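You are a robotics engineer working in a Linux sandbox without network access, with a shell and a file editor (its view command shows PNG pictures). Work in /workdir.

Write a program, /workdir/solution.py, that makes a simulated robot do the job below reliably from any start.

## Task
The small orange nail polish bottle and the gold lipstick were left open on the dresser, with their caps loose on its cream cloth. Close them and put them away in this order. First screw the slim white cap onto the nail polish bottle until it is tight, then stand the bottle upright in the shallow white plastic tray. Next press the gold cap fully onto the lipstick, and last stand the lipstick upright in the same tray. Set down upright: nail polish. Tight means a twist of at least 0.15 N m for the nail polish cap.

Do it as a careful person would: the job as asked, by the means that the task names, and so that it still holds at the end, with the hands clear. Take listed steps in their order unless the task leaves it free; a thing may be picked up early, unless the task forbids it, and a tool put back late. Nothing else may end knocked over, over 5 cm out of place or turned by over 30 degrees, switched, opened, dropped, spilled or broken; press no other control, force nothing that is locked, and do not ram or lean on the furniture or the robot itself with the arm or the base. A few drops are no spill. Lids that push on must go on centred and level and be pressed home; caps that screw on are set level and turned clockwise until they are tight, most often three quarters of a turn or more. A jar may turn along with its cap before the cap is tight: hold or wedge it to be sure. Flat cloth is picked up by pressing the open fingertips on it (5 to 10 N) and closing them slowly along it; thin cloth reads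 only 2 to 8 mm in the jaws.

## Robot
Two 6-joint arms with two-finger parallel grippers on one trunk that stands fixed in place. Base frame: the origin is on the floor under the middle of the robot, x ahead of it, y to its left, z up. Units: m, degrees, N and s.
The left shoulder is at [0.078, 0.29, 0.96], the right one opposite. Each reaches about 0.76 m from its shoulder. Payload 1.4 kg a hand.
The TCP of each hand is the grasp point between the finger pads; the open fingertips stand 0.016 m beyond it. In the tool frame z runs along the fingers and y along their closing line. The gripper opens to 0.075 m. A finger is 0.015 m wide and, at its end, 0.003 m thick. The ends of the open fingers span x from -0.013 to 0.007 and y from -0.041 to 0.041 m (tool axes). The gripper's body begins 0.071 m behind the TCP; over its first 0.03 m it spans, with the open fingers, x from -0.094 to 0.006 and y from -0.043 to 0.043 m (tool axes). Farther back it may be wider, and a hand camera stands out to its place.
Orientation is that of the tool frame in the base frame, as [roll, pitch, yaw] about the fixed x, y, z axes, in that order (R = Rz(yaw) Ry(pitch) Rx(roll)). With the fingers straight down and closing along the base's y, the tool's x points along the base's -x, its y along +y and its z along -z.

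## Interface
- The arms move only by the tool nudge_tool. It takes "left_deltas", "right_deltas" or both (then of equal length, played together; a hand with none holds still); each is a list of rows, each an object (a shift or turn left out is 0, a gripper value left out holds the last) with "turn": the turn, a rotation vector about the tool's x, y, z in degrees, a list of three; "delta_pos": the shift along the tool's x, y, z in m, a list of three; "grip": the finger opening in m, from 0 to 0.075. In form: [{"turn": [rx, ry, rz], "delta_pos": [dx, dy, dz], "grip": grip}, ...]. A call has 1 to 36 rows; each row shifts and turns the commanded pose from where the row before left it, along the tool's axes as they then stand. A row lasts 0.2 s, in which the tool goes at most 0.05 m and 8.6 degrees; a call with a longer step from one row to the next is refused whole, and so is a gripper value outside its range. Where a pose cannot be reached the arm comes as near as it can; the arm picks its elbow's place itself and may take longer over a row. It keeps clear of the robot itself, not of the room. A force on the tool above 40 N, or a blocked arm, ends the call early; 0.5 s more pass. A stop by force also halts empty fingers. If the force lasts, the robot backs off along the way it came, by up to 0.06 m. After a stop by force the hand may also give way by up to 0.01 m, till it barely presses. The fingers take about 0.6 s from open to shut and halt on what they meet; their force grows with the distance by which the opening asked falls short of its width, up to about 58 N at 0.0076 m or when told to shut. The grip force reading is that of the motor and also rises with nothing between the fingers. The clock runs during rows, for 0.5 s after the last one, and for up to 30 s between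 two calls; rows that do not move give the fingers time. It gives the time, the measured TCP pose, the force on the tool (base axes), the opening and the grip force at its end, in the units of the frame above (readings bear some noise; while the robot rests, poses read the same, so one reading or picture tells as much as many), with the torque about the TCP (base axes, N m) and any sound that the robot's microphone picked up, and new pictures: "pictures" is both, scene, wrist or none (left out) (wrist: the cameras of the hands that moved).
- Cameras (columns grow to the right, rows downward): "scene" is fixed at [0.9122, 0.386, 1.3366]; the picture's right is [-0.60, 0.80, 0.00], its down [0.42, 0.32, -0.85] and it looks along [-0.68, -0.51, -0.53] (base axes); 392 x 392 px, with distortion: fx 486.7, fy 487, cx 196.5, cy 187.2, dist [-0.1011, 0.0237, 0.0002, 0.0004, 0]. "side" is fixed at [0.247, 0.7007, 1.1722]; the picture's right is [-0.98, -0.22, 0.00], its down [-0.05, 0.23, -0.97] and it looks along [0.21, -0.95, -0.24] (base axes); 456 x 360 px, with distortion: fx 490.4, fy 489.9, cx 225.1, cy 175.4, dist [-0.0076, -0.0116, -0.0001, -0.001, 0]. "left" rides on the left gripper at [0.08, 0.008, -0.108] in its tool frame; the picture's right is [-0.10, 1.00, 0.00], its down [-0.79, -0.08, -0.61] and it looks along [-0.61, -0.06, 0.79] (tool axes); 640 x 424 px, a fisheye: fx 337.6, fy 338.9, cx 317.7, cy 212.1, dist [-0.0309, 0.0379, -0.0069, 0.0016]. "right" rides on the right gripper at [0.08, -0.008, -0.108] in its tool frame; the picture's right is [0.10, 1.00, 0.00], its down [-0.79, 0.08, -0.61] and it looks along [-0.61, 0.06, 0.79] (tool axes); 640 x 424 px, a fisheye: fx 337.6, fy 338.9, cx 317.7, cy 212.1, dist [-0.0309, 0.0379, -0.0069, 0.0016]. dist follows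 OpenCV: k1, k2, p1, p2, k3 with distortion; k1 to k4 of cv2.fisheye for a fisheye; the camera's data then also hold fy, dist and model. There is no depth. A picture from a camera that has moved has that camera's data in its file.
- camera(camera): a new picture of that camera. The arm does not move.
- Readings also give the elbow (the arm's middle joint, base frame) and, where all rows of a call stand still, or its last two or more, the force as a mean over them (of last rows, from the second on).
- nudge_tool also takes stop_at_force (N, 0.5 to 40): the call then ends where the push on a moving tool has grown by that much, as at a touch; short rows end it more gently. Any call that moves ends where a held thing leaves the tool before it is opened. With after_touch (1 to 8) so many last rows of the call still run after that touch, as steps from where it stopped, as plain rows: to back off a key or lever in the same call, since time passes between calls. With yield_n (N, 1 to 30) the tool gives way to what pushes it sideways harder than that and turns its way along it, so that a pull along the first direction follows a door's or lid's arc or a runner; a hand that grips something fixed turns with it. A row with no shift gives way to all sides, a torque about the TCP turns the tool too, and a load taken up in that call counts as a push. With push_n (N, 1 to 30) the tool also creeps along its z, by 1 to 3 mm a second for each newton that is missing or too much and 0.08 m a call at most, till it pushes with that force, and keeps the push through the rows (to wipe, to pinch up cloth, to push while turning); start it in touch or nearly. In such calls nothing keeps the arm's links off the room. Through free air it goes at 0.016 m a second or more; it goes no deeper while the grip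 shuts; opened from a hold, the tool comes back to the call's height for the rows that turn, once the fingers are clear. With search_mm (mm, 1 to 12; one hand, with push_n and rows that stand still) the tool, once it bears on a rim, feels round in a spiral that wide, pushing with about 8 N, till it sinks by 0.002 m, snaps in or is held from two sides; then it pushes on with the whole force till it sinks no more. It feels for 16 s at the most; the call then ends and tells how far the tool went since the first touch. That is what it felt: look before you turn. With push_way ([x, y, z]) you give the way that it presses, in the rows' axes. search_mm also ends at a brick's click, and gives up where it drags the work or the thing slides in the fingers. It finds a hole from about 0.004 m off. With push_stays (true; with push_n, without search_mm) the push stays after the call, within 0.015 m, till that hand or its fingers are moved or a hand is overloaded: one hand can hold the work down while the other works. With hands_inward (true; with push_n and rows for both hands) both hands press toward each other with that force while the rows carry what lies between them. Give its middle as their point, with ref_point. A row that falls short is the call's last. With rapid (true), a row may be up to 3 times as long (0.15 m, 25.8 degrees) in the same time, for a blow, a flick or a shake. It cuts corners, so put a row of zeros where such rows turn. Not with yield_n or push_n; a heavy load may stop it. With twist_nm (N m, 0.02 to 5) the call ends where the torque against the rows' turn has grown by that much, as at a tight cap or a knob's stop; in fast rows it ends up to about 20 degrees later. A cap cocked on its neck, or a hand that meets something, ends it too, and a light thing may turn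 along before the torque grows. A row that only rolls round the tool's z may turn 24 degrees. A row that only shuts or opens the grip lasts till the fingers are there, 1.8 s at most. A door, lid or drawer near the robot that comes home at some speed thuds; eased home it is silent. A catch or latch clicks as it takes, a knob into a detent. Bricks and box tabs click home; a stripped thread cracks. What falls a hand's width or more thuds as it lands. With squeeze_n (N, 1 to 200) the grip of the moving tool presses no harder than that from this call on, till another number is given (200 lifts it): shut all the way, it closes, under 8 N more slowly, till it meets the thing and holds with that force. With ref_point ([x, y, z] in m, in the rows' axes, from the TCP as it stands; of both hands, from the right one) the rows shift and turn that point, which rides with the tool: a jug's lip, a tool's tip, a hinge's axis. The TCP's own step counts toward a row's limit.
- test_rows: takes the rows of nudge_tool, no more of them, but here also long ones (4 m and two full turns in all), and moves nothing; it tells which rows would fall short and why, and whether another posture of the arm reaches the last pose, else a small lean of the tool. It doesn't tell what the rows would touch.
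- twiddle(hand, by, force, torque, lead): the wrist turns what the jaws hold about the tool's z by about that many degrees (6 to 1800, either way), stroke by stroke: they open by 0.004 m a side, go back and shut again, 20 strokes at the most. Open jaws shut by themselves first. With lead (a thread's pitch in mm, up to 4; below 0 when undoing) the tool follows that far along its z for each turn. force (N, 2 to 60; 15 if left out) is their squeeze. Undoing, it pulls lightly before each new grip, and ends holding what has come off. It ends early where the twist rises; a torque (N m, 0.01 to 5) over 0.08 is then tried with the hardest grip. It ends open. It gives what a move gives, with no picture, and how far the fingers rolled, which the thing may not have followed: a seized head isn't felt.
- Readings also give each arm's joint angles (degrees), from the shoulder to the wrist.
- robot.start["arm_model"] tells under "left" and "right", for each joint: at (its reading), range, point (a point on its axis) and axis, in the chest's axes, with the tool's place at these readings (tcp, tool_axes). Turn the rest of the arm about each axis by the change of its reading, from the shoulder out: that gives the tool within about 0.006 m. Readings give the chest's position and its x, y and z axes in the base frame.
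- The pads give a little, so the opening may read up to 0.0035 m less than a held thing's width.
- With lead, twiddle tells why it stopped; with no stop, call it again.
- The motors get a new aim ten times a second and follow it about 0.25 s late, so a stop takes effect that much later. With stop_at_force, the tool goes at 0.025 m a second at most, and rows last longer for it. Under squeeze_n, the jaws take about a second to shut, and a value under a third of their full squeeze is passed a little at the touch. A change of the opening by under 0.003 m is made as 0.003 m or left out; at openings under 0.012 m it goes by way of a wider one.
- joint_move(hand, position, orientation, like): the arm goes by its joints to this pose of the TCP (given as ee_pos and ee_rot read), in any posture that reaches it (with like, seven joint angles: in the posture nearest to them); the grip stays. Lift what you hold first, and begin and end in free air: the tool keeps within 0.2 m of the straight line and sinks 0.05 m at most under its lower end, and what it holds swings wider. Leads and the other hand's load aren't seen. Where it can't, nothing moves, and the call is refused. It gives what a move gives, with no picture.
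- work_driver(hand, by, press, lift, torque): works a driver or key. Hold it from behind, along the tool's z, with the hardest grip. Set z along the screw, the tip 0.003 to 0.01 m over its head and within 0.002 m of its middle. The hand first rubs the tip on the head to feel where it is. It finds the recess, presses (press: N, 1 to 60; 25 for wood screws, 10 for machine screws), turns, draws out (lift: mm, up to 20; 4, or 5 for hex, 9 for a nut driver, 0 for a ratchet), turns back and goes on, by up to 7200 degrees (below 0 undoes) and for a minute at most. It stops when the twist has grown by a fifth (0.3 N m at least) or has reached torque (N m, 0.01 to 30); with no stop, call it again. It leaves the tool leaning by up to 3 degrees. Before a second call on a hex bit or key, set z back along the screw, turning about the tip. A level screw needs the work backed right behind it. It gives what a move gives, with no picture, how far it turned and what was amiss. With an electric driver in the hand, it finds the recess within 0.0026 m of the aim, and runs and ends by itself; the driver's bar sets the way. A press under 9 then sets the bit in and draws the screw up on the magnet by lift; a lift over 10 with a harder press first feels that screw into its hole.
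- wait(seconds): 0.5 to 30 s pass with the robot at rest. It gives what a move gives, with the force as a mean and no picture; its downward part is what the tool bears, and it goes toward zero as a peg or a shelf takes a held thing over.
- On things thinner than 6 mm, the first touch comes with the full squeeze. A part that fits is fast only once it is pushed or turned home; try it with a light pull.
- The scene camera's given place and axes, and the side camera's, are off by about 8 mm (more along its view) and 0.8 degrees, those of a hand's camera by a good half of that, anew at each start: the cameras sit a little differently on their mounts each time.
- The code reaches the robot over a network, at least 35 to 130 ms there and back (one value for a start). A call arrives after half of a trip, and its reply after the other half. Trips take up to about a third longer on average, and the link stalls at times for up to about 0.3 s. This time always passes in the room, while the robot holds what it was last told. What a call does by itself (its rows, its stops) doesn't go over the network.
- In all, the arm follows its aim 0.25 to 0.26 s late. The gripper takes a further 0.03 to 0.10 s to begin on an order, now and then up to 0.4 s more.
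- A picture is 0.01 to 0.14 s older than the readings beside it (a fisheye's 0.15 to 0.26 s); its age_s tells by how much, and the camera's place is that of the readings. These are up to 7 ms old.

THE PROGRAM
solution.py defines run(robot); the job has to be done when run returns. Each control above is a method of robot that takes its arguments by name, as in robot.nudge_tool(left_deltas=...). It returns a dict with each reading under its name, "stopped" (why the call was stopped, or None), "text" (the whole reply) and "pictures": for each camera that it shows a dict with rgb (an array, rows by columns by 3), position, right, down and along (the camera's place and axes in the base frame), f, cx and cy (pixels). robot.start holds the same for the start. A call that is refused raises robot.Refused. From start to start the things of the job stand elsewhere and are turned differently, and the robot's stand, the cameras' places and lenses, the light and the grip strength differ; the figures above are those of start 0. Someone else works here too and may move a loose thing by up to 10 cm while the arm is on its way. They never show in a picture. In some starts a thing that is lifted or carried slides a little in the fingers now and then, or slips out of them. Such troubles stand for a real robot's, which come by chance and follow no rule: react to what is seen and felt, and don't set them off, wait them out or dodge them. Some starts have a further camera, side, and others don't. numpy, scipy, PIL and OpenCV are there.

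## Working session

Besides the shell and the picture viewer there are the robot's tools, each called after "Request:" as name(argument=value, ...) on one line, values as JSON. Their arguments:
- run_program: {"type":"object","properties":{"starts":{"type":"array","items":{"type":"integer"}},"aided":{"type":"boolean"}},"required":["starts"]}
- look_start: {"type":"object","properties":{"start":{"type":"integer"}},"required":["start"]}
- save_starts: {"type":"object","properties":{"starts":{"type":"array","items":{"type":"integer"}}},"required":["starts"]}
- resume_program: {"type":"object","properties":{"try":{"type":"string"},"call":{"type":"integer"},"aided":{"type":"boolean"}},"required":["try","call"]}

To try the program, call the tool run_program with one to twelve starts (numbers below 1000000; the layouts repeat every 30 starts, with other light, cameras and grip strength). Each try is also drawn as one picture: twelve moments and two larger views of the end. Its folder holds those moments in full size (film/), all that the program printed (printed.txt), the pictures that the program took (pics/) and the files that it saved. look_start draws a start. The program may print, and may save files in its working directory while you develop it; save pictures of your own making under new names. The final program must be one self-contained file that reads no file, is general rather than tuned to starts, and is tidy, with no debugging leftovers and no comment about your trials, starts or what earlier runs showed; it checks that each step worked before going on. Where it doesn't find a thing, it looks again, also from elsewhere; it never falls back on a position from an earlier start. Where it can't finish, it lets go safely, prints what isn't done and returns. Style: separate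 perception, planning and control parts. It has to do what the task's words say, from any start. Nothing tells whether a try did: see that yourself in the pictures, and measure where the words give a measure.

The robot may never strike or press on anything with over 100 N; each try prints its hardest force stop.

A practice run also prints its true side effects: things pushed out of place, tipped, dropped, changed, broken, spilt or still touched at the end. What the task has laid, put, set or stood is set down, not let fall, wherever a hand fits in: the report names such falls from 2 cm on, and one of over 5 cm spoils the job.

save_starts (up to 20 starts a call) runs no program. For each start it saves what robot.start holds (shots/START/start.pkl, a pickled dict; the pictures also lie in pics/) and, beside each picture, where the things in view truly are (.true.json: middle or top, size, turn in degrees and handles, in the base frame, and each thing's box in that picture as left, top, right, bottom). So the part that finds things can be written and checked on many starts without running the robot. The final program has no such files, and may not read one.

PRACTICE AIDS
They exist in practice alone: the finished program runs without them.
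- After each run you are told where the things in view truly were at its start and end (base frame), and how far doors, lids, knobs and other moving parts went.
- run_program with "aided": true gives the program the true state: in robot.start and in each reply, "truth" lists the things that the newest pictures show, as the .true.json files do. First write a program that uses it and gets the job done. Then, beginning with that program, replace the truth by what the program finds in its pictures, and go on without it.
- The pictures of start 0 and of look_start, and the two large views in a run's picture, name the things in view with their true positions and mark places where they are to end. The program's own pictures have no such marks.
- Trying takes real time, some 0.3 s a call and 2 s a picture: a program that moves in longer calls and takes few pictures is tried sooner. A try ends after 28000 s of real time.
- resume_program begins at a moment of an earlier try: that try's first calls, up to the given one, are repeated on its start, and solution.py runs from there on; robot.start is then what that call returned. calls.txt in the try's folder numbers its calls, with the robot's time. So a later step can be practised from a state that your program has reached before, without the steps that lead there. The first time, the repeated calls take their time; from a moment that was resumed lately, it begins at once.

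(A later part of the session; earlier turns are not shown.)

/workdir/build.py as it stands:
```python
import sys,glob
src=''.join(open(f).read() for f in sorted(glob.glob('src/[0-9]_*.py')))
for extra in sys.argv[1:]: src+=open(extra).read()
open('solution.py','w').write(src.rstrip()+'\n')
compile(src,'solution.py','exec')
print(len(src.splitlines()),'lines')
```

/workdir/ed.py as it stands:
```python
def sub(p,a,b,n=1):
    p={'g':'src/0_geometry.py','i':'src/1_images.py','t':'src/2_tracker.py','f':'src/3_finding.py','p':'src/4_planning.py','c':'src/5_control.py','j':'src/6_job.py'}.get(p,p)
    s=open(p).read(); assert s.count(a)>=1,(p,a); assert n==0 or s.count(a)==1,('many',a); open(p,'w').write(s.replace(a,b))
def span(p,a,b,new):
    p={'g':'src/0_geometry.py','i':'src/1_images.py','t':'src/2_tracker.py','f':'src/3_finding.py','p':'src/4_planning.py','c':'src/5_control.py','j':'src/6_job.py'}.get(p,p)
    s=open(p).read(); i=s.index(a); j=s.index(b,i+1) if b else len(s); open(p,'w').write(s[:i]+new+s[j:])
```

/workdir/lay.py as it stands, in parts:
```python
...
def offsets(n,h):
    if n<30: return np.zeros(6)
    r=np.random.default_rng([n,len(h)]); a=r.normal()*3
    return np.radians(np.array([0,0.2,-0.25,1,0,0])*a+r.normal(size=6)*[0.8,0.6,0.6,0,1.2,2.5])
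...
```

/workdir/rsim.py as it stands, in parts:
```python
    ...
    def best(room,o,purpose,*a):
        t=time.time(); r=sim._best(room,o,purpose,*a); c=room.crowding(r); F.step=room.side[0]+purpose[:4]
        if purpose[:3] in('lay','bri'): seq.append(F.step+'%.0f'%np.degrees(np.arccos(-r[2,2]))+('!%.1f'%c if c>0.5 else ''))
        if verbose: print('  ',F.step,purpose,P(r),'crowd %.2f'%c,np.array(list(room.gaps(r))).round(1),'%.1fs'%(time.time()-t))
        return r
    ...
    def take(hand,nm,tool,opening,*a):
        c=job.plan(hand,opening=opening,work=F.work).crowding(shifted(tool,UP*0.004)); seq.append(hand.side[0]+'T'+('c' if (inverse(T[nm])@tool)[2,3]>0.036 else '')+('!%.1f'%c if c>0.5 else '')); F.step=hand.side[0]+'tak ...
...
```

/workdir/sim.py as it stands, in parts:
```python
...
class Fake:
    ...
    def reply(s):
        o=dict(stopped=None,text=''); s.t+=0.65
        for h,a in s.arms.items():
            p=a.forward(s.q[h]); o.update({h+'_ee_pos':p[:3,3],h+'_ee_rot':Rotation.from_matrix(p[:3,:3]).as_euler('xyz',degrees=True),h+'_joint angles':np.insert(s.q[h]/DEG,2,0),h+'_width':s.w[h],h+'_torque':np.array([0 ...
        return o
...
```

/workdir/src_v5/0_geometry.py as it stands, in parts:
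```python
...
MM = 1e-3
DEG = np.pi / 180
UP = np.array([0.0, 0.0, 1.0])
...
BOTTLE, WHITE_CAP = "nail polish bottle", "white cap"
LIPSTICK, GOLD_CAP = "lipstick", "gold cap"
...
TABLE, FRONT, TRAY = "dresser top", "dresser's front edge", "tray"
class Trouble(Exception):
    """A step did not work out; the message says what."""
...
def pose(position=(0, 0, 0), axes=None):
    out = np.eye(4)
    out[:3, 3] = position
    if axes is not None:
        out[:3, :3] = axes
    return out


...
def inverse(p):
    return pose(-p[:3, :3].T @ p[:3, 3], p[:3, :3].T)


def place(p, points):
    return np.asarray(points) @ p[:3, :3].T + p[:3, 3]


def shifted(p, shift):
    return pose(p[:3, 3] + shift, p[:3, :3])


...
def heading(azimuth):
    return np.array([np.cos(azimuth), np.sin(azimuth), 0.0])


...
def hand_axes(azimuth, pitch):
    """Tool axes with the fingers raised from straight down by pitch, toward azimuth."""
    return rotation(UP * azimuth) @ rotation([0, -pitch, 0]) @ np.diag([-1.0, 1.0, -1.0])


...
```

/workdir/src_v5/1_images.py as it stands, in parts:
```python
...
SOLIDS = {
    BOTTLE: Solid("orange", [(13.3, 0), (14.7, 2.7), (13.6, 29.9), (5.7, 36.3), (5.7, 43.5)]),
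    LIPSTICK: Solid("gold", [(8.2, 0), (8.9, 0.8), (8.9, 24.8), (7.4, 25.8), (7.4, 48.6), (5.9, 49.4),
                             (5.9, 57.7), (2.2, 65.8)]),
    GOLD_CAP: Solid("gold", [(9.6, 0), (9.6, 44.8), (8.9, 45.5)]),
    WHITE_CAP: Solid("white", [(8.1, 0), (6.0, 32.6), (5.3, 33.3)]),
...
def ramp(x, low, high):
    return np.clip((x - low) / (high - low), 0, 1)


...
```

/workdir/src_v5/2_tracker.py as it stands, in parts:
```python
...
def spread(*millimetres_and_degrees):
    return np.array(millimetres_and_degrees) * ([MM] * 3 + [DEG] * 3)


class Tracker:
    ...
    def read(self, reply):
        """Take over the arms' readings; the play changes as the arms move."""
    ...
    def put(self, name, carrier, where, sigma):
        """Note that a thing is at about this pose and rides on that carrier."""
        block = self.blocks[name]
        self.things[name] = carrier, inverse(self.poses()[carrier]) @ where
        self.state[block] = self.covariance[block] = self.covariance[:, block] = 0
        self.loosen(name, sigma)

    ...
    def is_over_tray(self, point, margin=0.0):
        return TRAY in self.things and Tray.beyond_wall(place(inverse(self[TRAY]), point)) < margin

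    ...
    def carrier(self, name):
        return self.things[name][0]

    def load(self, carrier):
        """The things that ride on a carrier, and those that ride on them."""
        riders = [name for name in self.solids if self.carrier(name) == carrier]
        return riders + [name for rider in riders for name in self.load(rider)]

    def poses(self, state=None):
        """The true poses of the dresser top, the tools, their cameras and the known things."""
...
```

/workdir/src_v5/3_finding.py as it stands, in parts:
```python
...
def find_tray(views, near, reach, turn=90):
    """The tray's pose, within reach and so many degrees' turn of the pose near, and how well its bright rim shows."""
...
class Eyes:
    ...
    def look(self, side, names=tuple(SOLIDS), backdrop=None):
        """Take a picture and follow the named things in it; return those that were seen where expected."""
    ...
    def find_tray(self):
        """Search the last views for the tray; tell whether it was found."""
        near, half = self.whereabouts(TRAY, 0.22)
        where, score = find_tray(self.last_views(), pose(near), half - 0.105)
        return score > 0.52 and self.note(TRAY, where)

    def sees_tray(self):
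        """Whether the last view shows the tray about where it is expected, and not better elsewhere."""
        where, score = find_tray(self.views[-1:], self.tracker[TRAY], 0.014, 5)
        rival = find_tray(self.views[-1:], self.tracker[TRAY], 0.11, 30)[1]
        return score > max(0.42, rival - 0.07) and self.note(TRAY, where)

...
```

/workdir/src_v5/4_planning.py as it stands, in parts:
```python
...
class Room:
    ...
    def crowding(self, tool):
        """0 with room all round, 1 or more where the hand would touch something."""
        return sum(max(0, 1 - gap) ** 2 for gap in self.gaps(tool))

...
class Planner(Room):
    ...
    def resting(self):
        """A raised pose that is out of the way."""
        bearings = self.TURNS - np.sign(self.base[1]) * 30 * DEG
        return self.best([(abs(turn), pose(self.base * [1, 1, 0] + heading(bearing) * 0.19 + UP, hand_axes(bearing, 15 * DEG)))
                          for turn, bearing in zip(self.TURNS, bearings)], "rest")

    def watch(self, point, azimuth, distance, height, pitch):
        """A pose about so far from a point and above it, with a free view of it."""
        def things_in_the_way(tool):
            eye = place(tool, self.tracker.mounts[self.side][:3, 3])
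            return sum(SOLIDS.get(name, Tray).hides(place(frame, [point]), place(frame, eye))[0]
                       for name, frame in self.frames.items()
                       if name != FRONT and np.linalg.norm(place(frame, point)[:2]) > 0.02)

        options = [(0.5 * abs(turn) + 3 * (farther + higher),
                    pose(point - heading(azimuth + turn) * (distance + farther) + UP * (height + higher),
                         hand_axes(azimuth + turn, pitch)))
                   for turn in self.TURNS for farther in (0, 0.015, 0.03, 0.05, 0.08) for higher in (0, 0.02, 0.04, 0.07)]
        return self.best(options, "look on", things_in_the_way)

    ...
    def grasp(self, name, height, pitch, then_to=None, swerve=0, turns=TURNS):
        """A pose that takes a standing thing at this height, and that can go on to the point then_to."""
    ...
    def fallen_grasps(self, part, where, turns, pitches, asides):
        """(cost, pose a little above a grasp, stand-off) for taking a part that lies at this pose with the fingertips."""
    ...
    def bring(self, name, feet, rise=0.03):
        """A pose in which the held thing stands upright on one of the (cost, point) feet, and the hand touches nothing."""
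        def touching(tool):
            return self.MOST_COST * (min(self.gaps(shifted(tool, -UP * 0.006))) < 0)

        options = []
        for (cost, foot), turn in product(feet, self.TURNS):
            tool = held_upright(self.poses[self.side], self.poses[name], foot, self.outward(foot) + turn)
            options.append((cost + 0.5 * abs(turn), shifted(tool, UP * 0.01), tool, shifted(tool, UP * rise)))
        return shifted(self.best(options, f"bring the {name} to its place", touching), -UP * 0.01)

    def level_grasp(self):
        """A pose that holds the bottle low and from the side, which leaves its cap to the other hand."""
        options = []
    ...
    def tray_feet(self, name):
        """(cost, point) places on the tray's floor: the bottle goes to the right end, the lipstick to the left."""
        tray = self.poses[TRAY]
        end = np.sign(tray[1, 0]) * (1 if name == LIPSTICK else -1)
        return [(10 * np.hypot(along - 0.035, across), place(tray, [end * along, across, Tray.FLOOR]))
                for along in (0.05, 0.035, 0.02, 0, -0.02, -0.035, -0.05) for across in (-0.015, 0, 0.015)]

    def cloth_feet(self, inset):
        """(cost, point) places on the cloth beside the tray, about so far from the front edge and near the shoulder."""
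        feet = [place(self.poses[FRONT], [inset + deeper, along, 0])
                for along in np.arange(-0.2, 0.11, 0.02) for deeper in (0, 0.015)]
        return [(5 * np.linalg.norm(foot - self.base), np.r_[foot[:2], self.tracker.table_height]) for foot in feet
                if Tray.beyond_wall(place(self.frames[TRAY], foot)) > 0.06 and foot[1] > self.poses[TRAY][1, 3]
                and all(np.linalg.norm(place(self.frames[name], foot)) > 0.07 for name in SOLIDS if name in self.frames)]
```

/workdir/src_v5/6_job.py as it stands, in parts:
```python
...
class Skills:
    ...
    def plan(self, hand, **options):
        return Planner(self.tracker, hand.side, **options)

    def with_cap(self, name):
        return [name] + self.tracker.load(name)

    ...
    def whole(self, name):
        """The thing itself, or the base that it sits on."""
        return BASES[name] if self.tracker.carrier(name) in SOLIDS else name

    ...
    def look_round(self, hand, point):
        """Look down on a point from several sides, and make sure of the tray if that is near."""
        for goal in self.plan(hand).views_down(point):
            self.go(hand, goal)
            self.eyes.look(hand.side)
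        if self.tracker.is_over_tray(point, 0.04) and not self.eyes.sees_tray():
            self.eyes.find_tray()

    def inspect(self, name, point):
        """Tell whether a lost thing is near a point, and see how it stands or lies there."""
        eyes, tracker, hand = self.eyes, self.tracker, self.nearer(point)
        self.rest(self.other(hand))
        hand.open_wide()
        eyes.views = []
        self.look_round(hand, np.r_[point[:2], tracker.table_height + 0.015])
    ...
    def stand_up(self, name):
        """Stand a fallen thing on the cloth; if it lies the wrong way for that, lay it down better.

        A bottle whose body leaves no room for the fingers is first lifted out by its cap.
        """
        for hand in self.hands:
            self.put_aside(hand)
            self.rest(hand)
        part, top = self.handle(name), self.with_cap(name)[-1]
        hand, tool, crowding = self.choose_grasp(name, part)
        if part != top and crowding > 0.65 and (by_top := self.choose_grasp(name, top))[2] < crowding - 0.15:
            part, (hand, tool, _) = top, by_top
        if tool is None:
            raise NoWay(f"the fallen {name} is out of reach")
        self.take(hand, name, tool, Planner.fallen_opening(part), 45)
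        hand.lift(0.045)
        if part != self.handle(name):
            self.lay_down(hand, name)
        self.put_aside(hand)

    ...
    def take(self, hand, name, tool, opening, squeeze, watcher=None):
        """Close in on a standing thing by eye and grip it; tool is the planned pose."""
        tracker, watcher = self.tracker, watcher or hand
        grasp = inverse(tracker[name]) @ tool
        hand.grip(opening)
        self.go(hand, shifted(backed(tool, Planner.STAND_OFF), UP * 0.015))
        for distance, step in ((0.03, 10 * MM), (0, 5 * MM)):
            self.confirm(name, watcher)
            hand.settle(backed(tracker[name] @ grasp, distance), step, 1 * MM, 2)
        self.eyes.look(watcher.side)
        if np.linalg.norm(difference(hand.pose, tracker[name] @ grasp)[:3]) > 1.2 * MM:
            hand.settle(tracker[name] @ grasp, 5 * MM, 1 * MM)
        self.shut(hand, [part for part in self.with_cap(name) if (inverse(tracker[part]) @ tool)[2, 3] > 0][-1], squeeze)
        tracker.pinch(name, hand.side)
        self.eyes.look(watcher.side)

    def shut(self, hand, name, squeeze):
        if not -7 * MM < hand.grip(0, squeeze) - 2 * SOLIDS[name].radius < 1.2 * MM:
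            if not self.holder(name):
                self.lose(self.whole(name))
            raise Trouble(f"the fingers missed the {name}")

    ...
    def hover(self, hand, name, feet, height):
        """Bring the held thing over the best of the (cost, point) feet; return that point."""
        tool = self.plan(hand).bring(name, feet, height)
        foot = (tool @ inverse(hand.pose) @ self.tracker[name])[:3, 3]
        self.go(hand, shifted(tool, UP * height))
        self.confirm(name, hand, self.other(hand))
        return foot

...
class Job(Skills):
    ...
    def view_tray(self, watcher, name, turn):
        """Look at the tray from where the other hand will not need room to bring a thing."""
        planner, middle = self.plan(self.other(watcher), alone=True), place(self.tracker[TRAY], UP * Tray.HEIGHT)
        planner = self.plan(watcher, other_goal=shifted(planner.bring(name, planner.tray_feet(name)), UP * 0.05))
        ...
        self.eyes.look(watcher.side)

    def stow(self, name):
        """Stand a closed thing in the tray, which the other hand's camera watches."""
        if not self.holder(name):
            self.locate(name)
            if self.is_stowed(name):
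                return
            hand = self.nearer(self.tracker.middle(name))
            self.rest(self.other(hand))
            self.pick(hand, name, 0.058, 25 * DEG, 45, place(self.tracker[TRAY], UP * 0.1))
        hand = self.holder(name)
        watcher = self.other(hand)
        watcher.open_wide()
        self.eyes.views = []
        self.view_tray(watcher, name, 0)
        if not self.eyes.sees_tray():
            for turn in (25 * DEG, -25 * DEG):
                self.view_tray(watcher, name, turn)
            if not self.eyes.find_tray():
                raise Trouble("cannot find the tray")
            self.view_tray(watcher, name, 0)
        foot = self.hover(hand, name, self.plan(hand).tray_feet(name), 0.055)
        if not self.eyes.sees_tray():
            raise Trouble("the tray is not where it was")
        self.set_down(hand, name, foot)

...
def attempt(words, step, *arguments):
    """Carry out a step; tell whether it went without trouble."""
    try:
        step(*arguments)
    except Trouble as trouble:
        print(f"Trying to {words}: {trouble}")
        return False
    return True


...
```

```bash
cd /workdir && cat > e5.py <<'EOF'
from ed import *
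sub('j','''            if not self.eyes.find_tray():
                raise Trouble("cannot find the tray")
            self.view_tray(watcher, name, 0)
        foot = self.hover(hand, name, self.plan(hand).tray_feet(name), 0.055)
        if not self.eyes.sees_tray():
            raise Trouble("the tray is not where it was")
''','''            self.eyes.find_tray()
            self.view_tray(watcher, name, 0)
        foot = self.hover(hand, name, self.plan(hand).tray_feet(name), 0.055)
        if not self.eyes.sees_tray():
            self.eyes.look(hand.side)
            if not self.eyes.sees_tray():
                raise Trouble("neither camera shows the tray")
''')
sub('j','''    except Trouble as trouble:
        print(f"Trying''','''    except (Trouble, ValueError, cv2.error) as trouble:
        print(f"Trying''')
EOF
python3 e5.py; awk 'length>120 {print FILENAME":"FNR": "$0}' src/*.py; cat > un.py <<'EOF'
import ast,re,glob
s=''.join(open(f).read() for f in sorted(glob.glob('src/[0-9]_*.py')))
t=ast.parse(s); names=set()
for n in ast.walk(t):
    if isinstance(n,(ast.FunctionDef,ast.ClassDef)): names.add(n.name)
    if isinstance(n,ast.Name) and isinstance(n.ctx,ast.Store) and n.id.isupper(): names.add(n.id)
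    if isinstance(n,ast.Attribute) and isinstance(n.ctx,ast.Store): names.add(n.attr)
print([n for n in names if len(re.findall(r'\b'+n+r'\b',s))<2])
for f in ast.walk(t):
    if isinstance(f,ast.FunctionDef):
        st={n.id for n in ast.walk(f) if isinstance(n,ast.Name) and isinstance(n.ctx,ast.Store)}|{a.arg for a in f.args.args}
        ld={n.id for n in ast.walk(f) if isinstance(n,ast.Name) and isinstance(n.ctx,ast.Load)}
        if st-ld-{'_','self'}: print(f.name,st-ld-{'_'})
EOF
python3 un.py
```

```text
src/0_geometry.py:172:         """Joint readings for a tool pose, and by how much they miss it; the joints are off their readings by offsets."""
src/2_tracker.py:208:         """The outline of a hand's fingers or of a thing, the distances to the picture's edges and their weight matrix."""
src/3_finding.py:133:         floor = cv2.blur((sum(pale * shown for _, pale, shown in layers) + 0.1) / count, (2 * length - 3, 2 * width - 3))
src/4_planning.py:54:     """Where a tool has to be, facing azimuth, for the thing that it holds to stand on foot (or to take another axis)."""
src/4_planning.py:117:             distances = np.minimum(cloud.query(points, distance_upper_bound=0.08)[0], (cdist(points, centres) - sizes).min(axis=1))
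src/4_planning.py:178:         """The length of a way, made longer where it is crowded or takes a load off the dresser; counted up to enough."""
src/4_planning.py:185:                 risk = self.crowding(tool) + (ramp(place(self.frames[FRONT], tool[:3, 3])[0], 0.035, 0) if loaded else 0)
src/4_planning.py:218:         return self.best([(abs(turn), pose(self.base * [1, 1, 0] + heading(bearing) * 0.19 + UP, hand_axes(bearing, 15 * DEG)))
src/4_planning.py:232:                    for turn in self.TURNS for farther in (0, 0.015, 0.03, 0.05, 0.08) for higher in (0, 0.02, 0.04, 0.07)]
src/4_planning.py:262:         """(cost, pose a little above a grasp, stand-off) for taking a part that lies at this pose with the fingertips."""
src/4_planning.py:278:         """The cost, the pose and the crowding of the best grasp: one to stand the part up, else one to turn it freely."""
src/4_planning.py:285:         grasps = self.fallen_grasps(part, where, [0, -25, 25, 180, 155, 205], range(-35, 60, 10), [0, -3.5 * MM, 3.5 * MM])
src/4_planning.py:288:         return (np.inf, None, np.inf) if tool is None else (cost, shifted(tool, -UP * self.FALLEN_PLAY), self.crowding(tool))
src/4_planning.py:305:             options.append((cost / 2 + abs(laid[2, 1]) + 5 * tip, shifted(laid, UP * 0.01), laid, shifted(laid, UP * 0.03)))
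src/4_planning.py:309:         """A pose in which the held thing stands upright on one of the (cost, point) feet, and the hand touches nothing."""
src/4_planning.py:329:         """The cost, and the hand's azimuth at the start, of quarter turns of a cap that a hand facing azimuth offers."""
src/4_planning.py:365:                 and all(np.linalg.norm(place(self.frames[name], foot)) > 0.07 for name in SOLIDS if name in self.frames)]
src/5_control.py:81:                 raise Trouble(reply["stopped"] or f"the {self.side} hand {'loses its grip' if slid else 'is held back'}")
src/6_job.py:183:         self.shut(hand, [part for part in self.with_cap(name) if (inverse(tracker[part]) @ tool)[2, 3] > 0][-1], squeeze)
src/6_job.py:391:                  ("set the white cap on the nail polish", self.cap_bottle, lambda: self.tracker.carrier(WHITE_CAP) == BOTTLE),
src/6_job.py:420:         tracker.put(WHITE_CAP, BOTTLE, shifted(tracker[BOTTLE], UP * self.CAP_SET_ON), spread(0.1, 0.1, 1, 0.3, 0.3, 0.1))
src/6_job.py:556:         tracker.put(LIPSTICK, TABLE, pose([*tracker[GOLD_CAP][:2, 3], tracker.table_height]), spread(2, 2, 0.3, 2, 2, 0.1))
src/6_job.py:562:         tracker.put(GOLD_CAP, LIPSTICK, shifted(tracker[LIPSTICK], UP * self.CAP_RESTING), spread(0.3, 0.3, 0.5, 1, 1, 0.1))
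src/6_job.py:576:             self.take(left, GOLD_CAP, planner.grasp(GOLD_CAP, 0.032, 28 * DEG, place(tracker[TRAY], UP * 0.1)), 0.04, 55)
['__getitem__']
```

```bash
cd /workdir && cat > e6.py <<'EOF'
from ed import *
sub('g','''"""Joint readings for a tool pose, and by how much they miss it; the joints are off their readings by offsets."""''','''"""Joint readings for a tool pose, and by how much they miss it; the true angles are readings plus offsets."""''')
sub('t','''"""The outline of a hand's fingers or of a thing, the distances to the picture's edges and their weight matrix."""''','''"""The outline of a hand's fingers or of a thing, its distances from the picture's edges, and their weights."""''')
sub('f','''        floor = cv2.blur((sum(pale * shown for _, pale, shown in layers) + 0.1) / count, (2 * length - 3, 2 * width - 3))
''','''        paleness = (sum(pale * shown for _, pale, shown in layers) + 0.1) / count
        floor = cv2.blur(paleness, (2 * length - 3, 2 * width - 3))
''')
sub('p','''"""Where a tool has to be, facing azimuth, for the thing that it holds to stand on foot (or to take another axis)."""''','''"""Where a tool has to be, facing azimuth, for the thing that it holds to stand on foot, along axis."""''')
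sub('p','''            distances = np.minimum(cloud.query(points, distance_upper_bound=0.08)[0], (cdist(points, centres) - sizes).min(axis=1))
''','''            distances = np.minimum(cloud.query(points, distance_upper_bound=0.08)[0],
                                   (cdist(points, centres) - sizes).min(axis=1))
''')
sub('p','''"""The length of a way, made longer where it is crowded or takes a load off the dresser; counted up to enough."""''','''"""A way's length, made longer where it is crowded or takes a load off the dresser; counted up to enough."""''')
sub('p','''                risk = self.crowding(tool) + (ramp(place(self.frames[FRONT], tool[:3, 3])[0], 0.035, 0) if loaded else 0)
''','''                overhang = ramp(place(self.frames[FRONT], tool[:3, 3])[0], 0.035, 0) if loaded else 0
                risk = self.crowding(tool) + overhang
''')
span('p','''        bearings = self.TURNS - np.sign''','''    def watch(''','''        options = []
        for turn in self.TURNS:
            bearing = turn - np.sign(self.base[1]) * 30 * DEG
            point = self.base * [1, 1, 0] + heading(bearing) * 0.19 + UP * 1.0
            options.append((abs(turn), pose(point, hand_axes(bearing, 15 * DEG))))
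        return self.best(options, "rest")

''')
sub('p','''                   for turn in self.TURNS for farther in (0, 0.015, 0.03, 0.05, 0.08) for higher in (0, 0.02, 0.04, 0.07)]''','''                   for turn in self.TURNS for farther in (0, 0.015, 0.03, 0.05, 0.08)
                   for higher in (0, 0.02, 0.04, 0.07)]''')
sub('p','''"""(cost, pose a little above a grasp, stand-off) for taking a part that lies at this pose with the fingertips."""''','''"""(cost, pose a little above a grasp, stand-off) for fingertip grasps of a part that lies at this pose."""''')
sub('p','''"""The cost, the pose and the crowding of the best grasp: one to stand the part up, else one to turn it freely."""''','''"""The cost, pose and crowding of the best grasp: one to stand the part up, else one to turn it freely."""''')
sub('p','''        grasps = self.fallen_grasps(part, where, [0, -25, 25, 180, 155, 205], range(-35, 60, 10), [0, -3.5 * MM, 3.5 * MM])
''','''        grasps = self.fallen_grasps(part, where, turns=[0, -25, 25, 180, 155, 205], pitches=range(-35, 60, 10),
                                    asides=[0, -3.5 * MM, 3.5 * MM])
''')
sub('p','''        return (np.inf, None, np.inf) if tool is None else (cost, shifted(tool, -UP * self.FALLEN_PLAY), self.crowding(tool))
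''','''        if tool is None:
            return np.inf, None, np.inf
        return cost, shifted(tool, -UP * self.FALLEN_PLAY), self.crowding(tool)
''')
sub('p','''            options.append((cost / 2 + abs(laid[2, 1]) + 5 * tip, shifted(laid, UP * 0.01), laid, shifted(laid, UP * 0.03)))
''','''            options.append((cost / 2 + abs(laid[2, 1]) + 5 * tip,
                            shifted(laid, UP * 0.01), laid, shifted(laid, UP * 0.03)))
''')
sub('p','''"""A pose in which the held thing stands upright on one of the (cost, point) feet, and the hand touches nothing."""''','''"""A pose in which the held thing stands on one of the (cost, point) feet and the hand touches nothing."""''')
sub('p','''"""The cost, and the hand's azimuth at the start, of quarter turns of a cap that a hand facing azimuth offers."""''','''"""The cost and the first azimuth of quarter turns of a cap that the other hand offers, facing azimuth."""''')
span('p','''        feet = [place(self.poses[FRONT], [inset + deeper''',None,'''        def is_free(foot):
            distances = [np.linalg.norm(place(self.frames[name], foot)) for name in SOLIDS if name in self.frames]
            return not self.tracker.is_over_tray(foot, 0.06) and all(distance > 0.07 for distance in distances)

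        feet = [place(self.poses[FRONT], [inset + deeper, along, 0])
                for along in np.arange(-0.2, 0.11, 0.02) for deeper in (0, 0.015)]
        return [(5 * np.linalg.norm(foot - self.base), np.r_[foot[:2], self.tracker.table_height])
                for foot in feet if foot[1] > self.poses[TRAY][1, 3] and is_free(foot)]


''')
sub('c','''                raise Trouble(reply["stopped"] or f"the {self.side} hand {'loses its grip' if slid else 'is held back'}")
''','''                mishap = "loses its grip" if slid else "is held back"
                raise Trouble(reply["stopped"] or f"the {self.side} hand {mishap}")
''')
sub('j','''        self.shut(hand, [part for part in self.with_cap(name) if (inverse(tracker[part]) @ tool)[2, 3] > 0][-1], squeeze)
''','''        parts = [name] + [cap for cap in tracker.load(name) if (inverse(tracker[cap]) @ hand.pose)[2, 3] > 0]
        self.shut(hand, parts[-1], squeeze)
''')
sub('j','''"""Close in on a standing thing by eye and grip it; tool is the planned pose."""''','''"""Close in on a thing by eye and grip it or its cap; tool is the planned pose."""''')
sub('j','''self.cap_bottle, lambda: self.tracker.carrier(WHITE_CAP) == BOTTLE),''','''self.cap_bottle, lambda: self.whole(WHITE_CAP) == BOTTLE),''')
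sub('j','''        tracker.put(WHITE_CAP, BOTTLE, shifted(tracker[BOTTLE], UP * self.CAP_SET_ON), spread(0.1, 0.1, 1, 0.3, 0.3, 0.1))
''','''        cap = shifted(tracker[BOTTLE], UP * self.CAP_SET_ON)
        tracker.put(WHITE_CAP, BOTTLE, cap, spread(0.1, 0.1, 1, 0.3, 0.3, 0.1))
''')
sub('j','''        tracker.put(LIPSTICK, TABLE, pose([*tracker[GOLD_CAP][:2, 3], tracker.table_height]), spread(2, 2, 0.3, 2, 2, 0.1))
''','''        under_cap = pose([*tracker[GOLD_CAP][:2, 3], tracker.table_height])
        tracker.put(LIPSTICK, TABLE, under_cap, spread(2, 2, 0.3, 2, 2, 0.1))
''')
sub('j','''        tracker.put(GOLD_CAP, LIPSTICK, shifted(tracker[LIPSTICK], UP * self.CAP_RESTING), spread(0.3, 0.3, 0.5, 1, 1, 0.1))
''','''        cap = shifted(tracker[LIPSTICK], UP * self.CAP_RESTING)
        tracker.put(GOLD_CAP, LIPSTICK, cap, spread(0.3, 0.3, 0.5, 1, 1, 0.1))
''')
sub('j','''            self.take(left, GOLD_CAP, planner.grasp(GOLD_CAP, 0.032, 28 * DEG, place(tracker[TRAY], UP * 0.1)), 0.04, 55)
''','''            tool = planner.grasp(GOLD_CAP, 0.032, 28 * DEG, place(tracker[TRAY], UP * 0.1))
            self.take(left, GOLD_CAP, tool, 0.04, 55)
''')
EOF
python3 e6.py; awk 'length>120 {print FILENAME":"FNR": "$0}' src/*.py; python3 un.py; export OMP_NUM_THREADS=1; (python3 sim.py 6 7 8 2>&1 | tail -3) & (timeout 550 python3 rsim.py 300-311 2>&1 | tail -14 | cut -c1-200); wait
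```

```text
['__getitem__']
6 t222 
7 t227 tray 11(cap_lipstick:rlook l(532 1 861 az-32 p53))
8 t227 flow 14(cap_lipstick:rlook l(555 -27 927 az-33 p54)) elbow 29(cap_lipstick:ltake l(596 105 1115 az-20 p53))
300 cloth az61 ok lT lbrin75 |  8s
301 cloth az-36 ok rT!0.8 rlay 15 lT llay 28 lT lbrin65 |  41s
302 cloth az94 ok lT lbrin65 |  9s
303 cloth az-103 ok lT llay 35 lT!0.6 lbrin85 |  19s
304 cloth az22 ok lT llay 27 lT lbrin65 |  33s
305 cloth az77 ok lT lbrin65 |  8s
306 cloth az-159 ok lT!0.8 lbrin75 |  5s
307 cloth az48 ok lT lbrin75 |  9s
308 cloth az67 ok lT lbrin55 |  9s
309 cloth az-96 ok lT!1.9 llay 35 lT lbrin85 | flow -8(ltake) tray -1(ltake) 22s
310 cloth az7 ok lT!0.5 llay 45 lT lbrin85 |  24s
```

```bash
cd /workdir && rm -rf src_v5 && cp -r src src_v5 && python3 build.py && cp solution.py solution_v5_final.py && python3 build.py dev.py
```

```text
2276 lines
2385 lines
```

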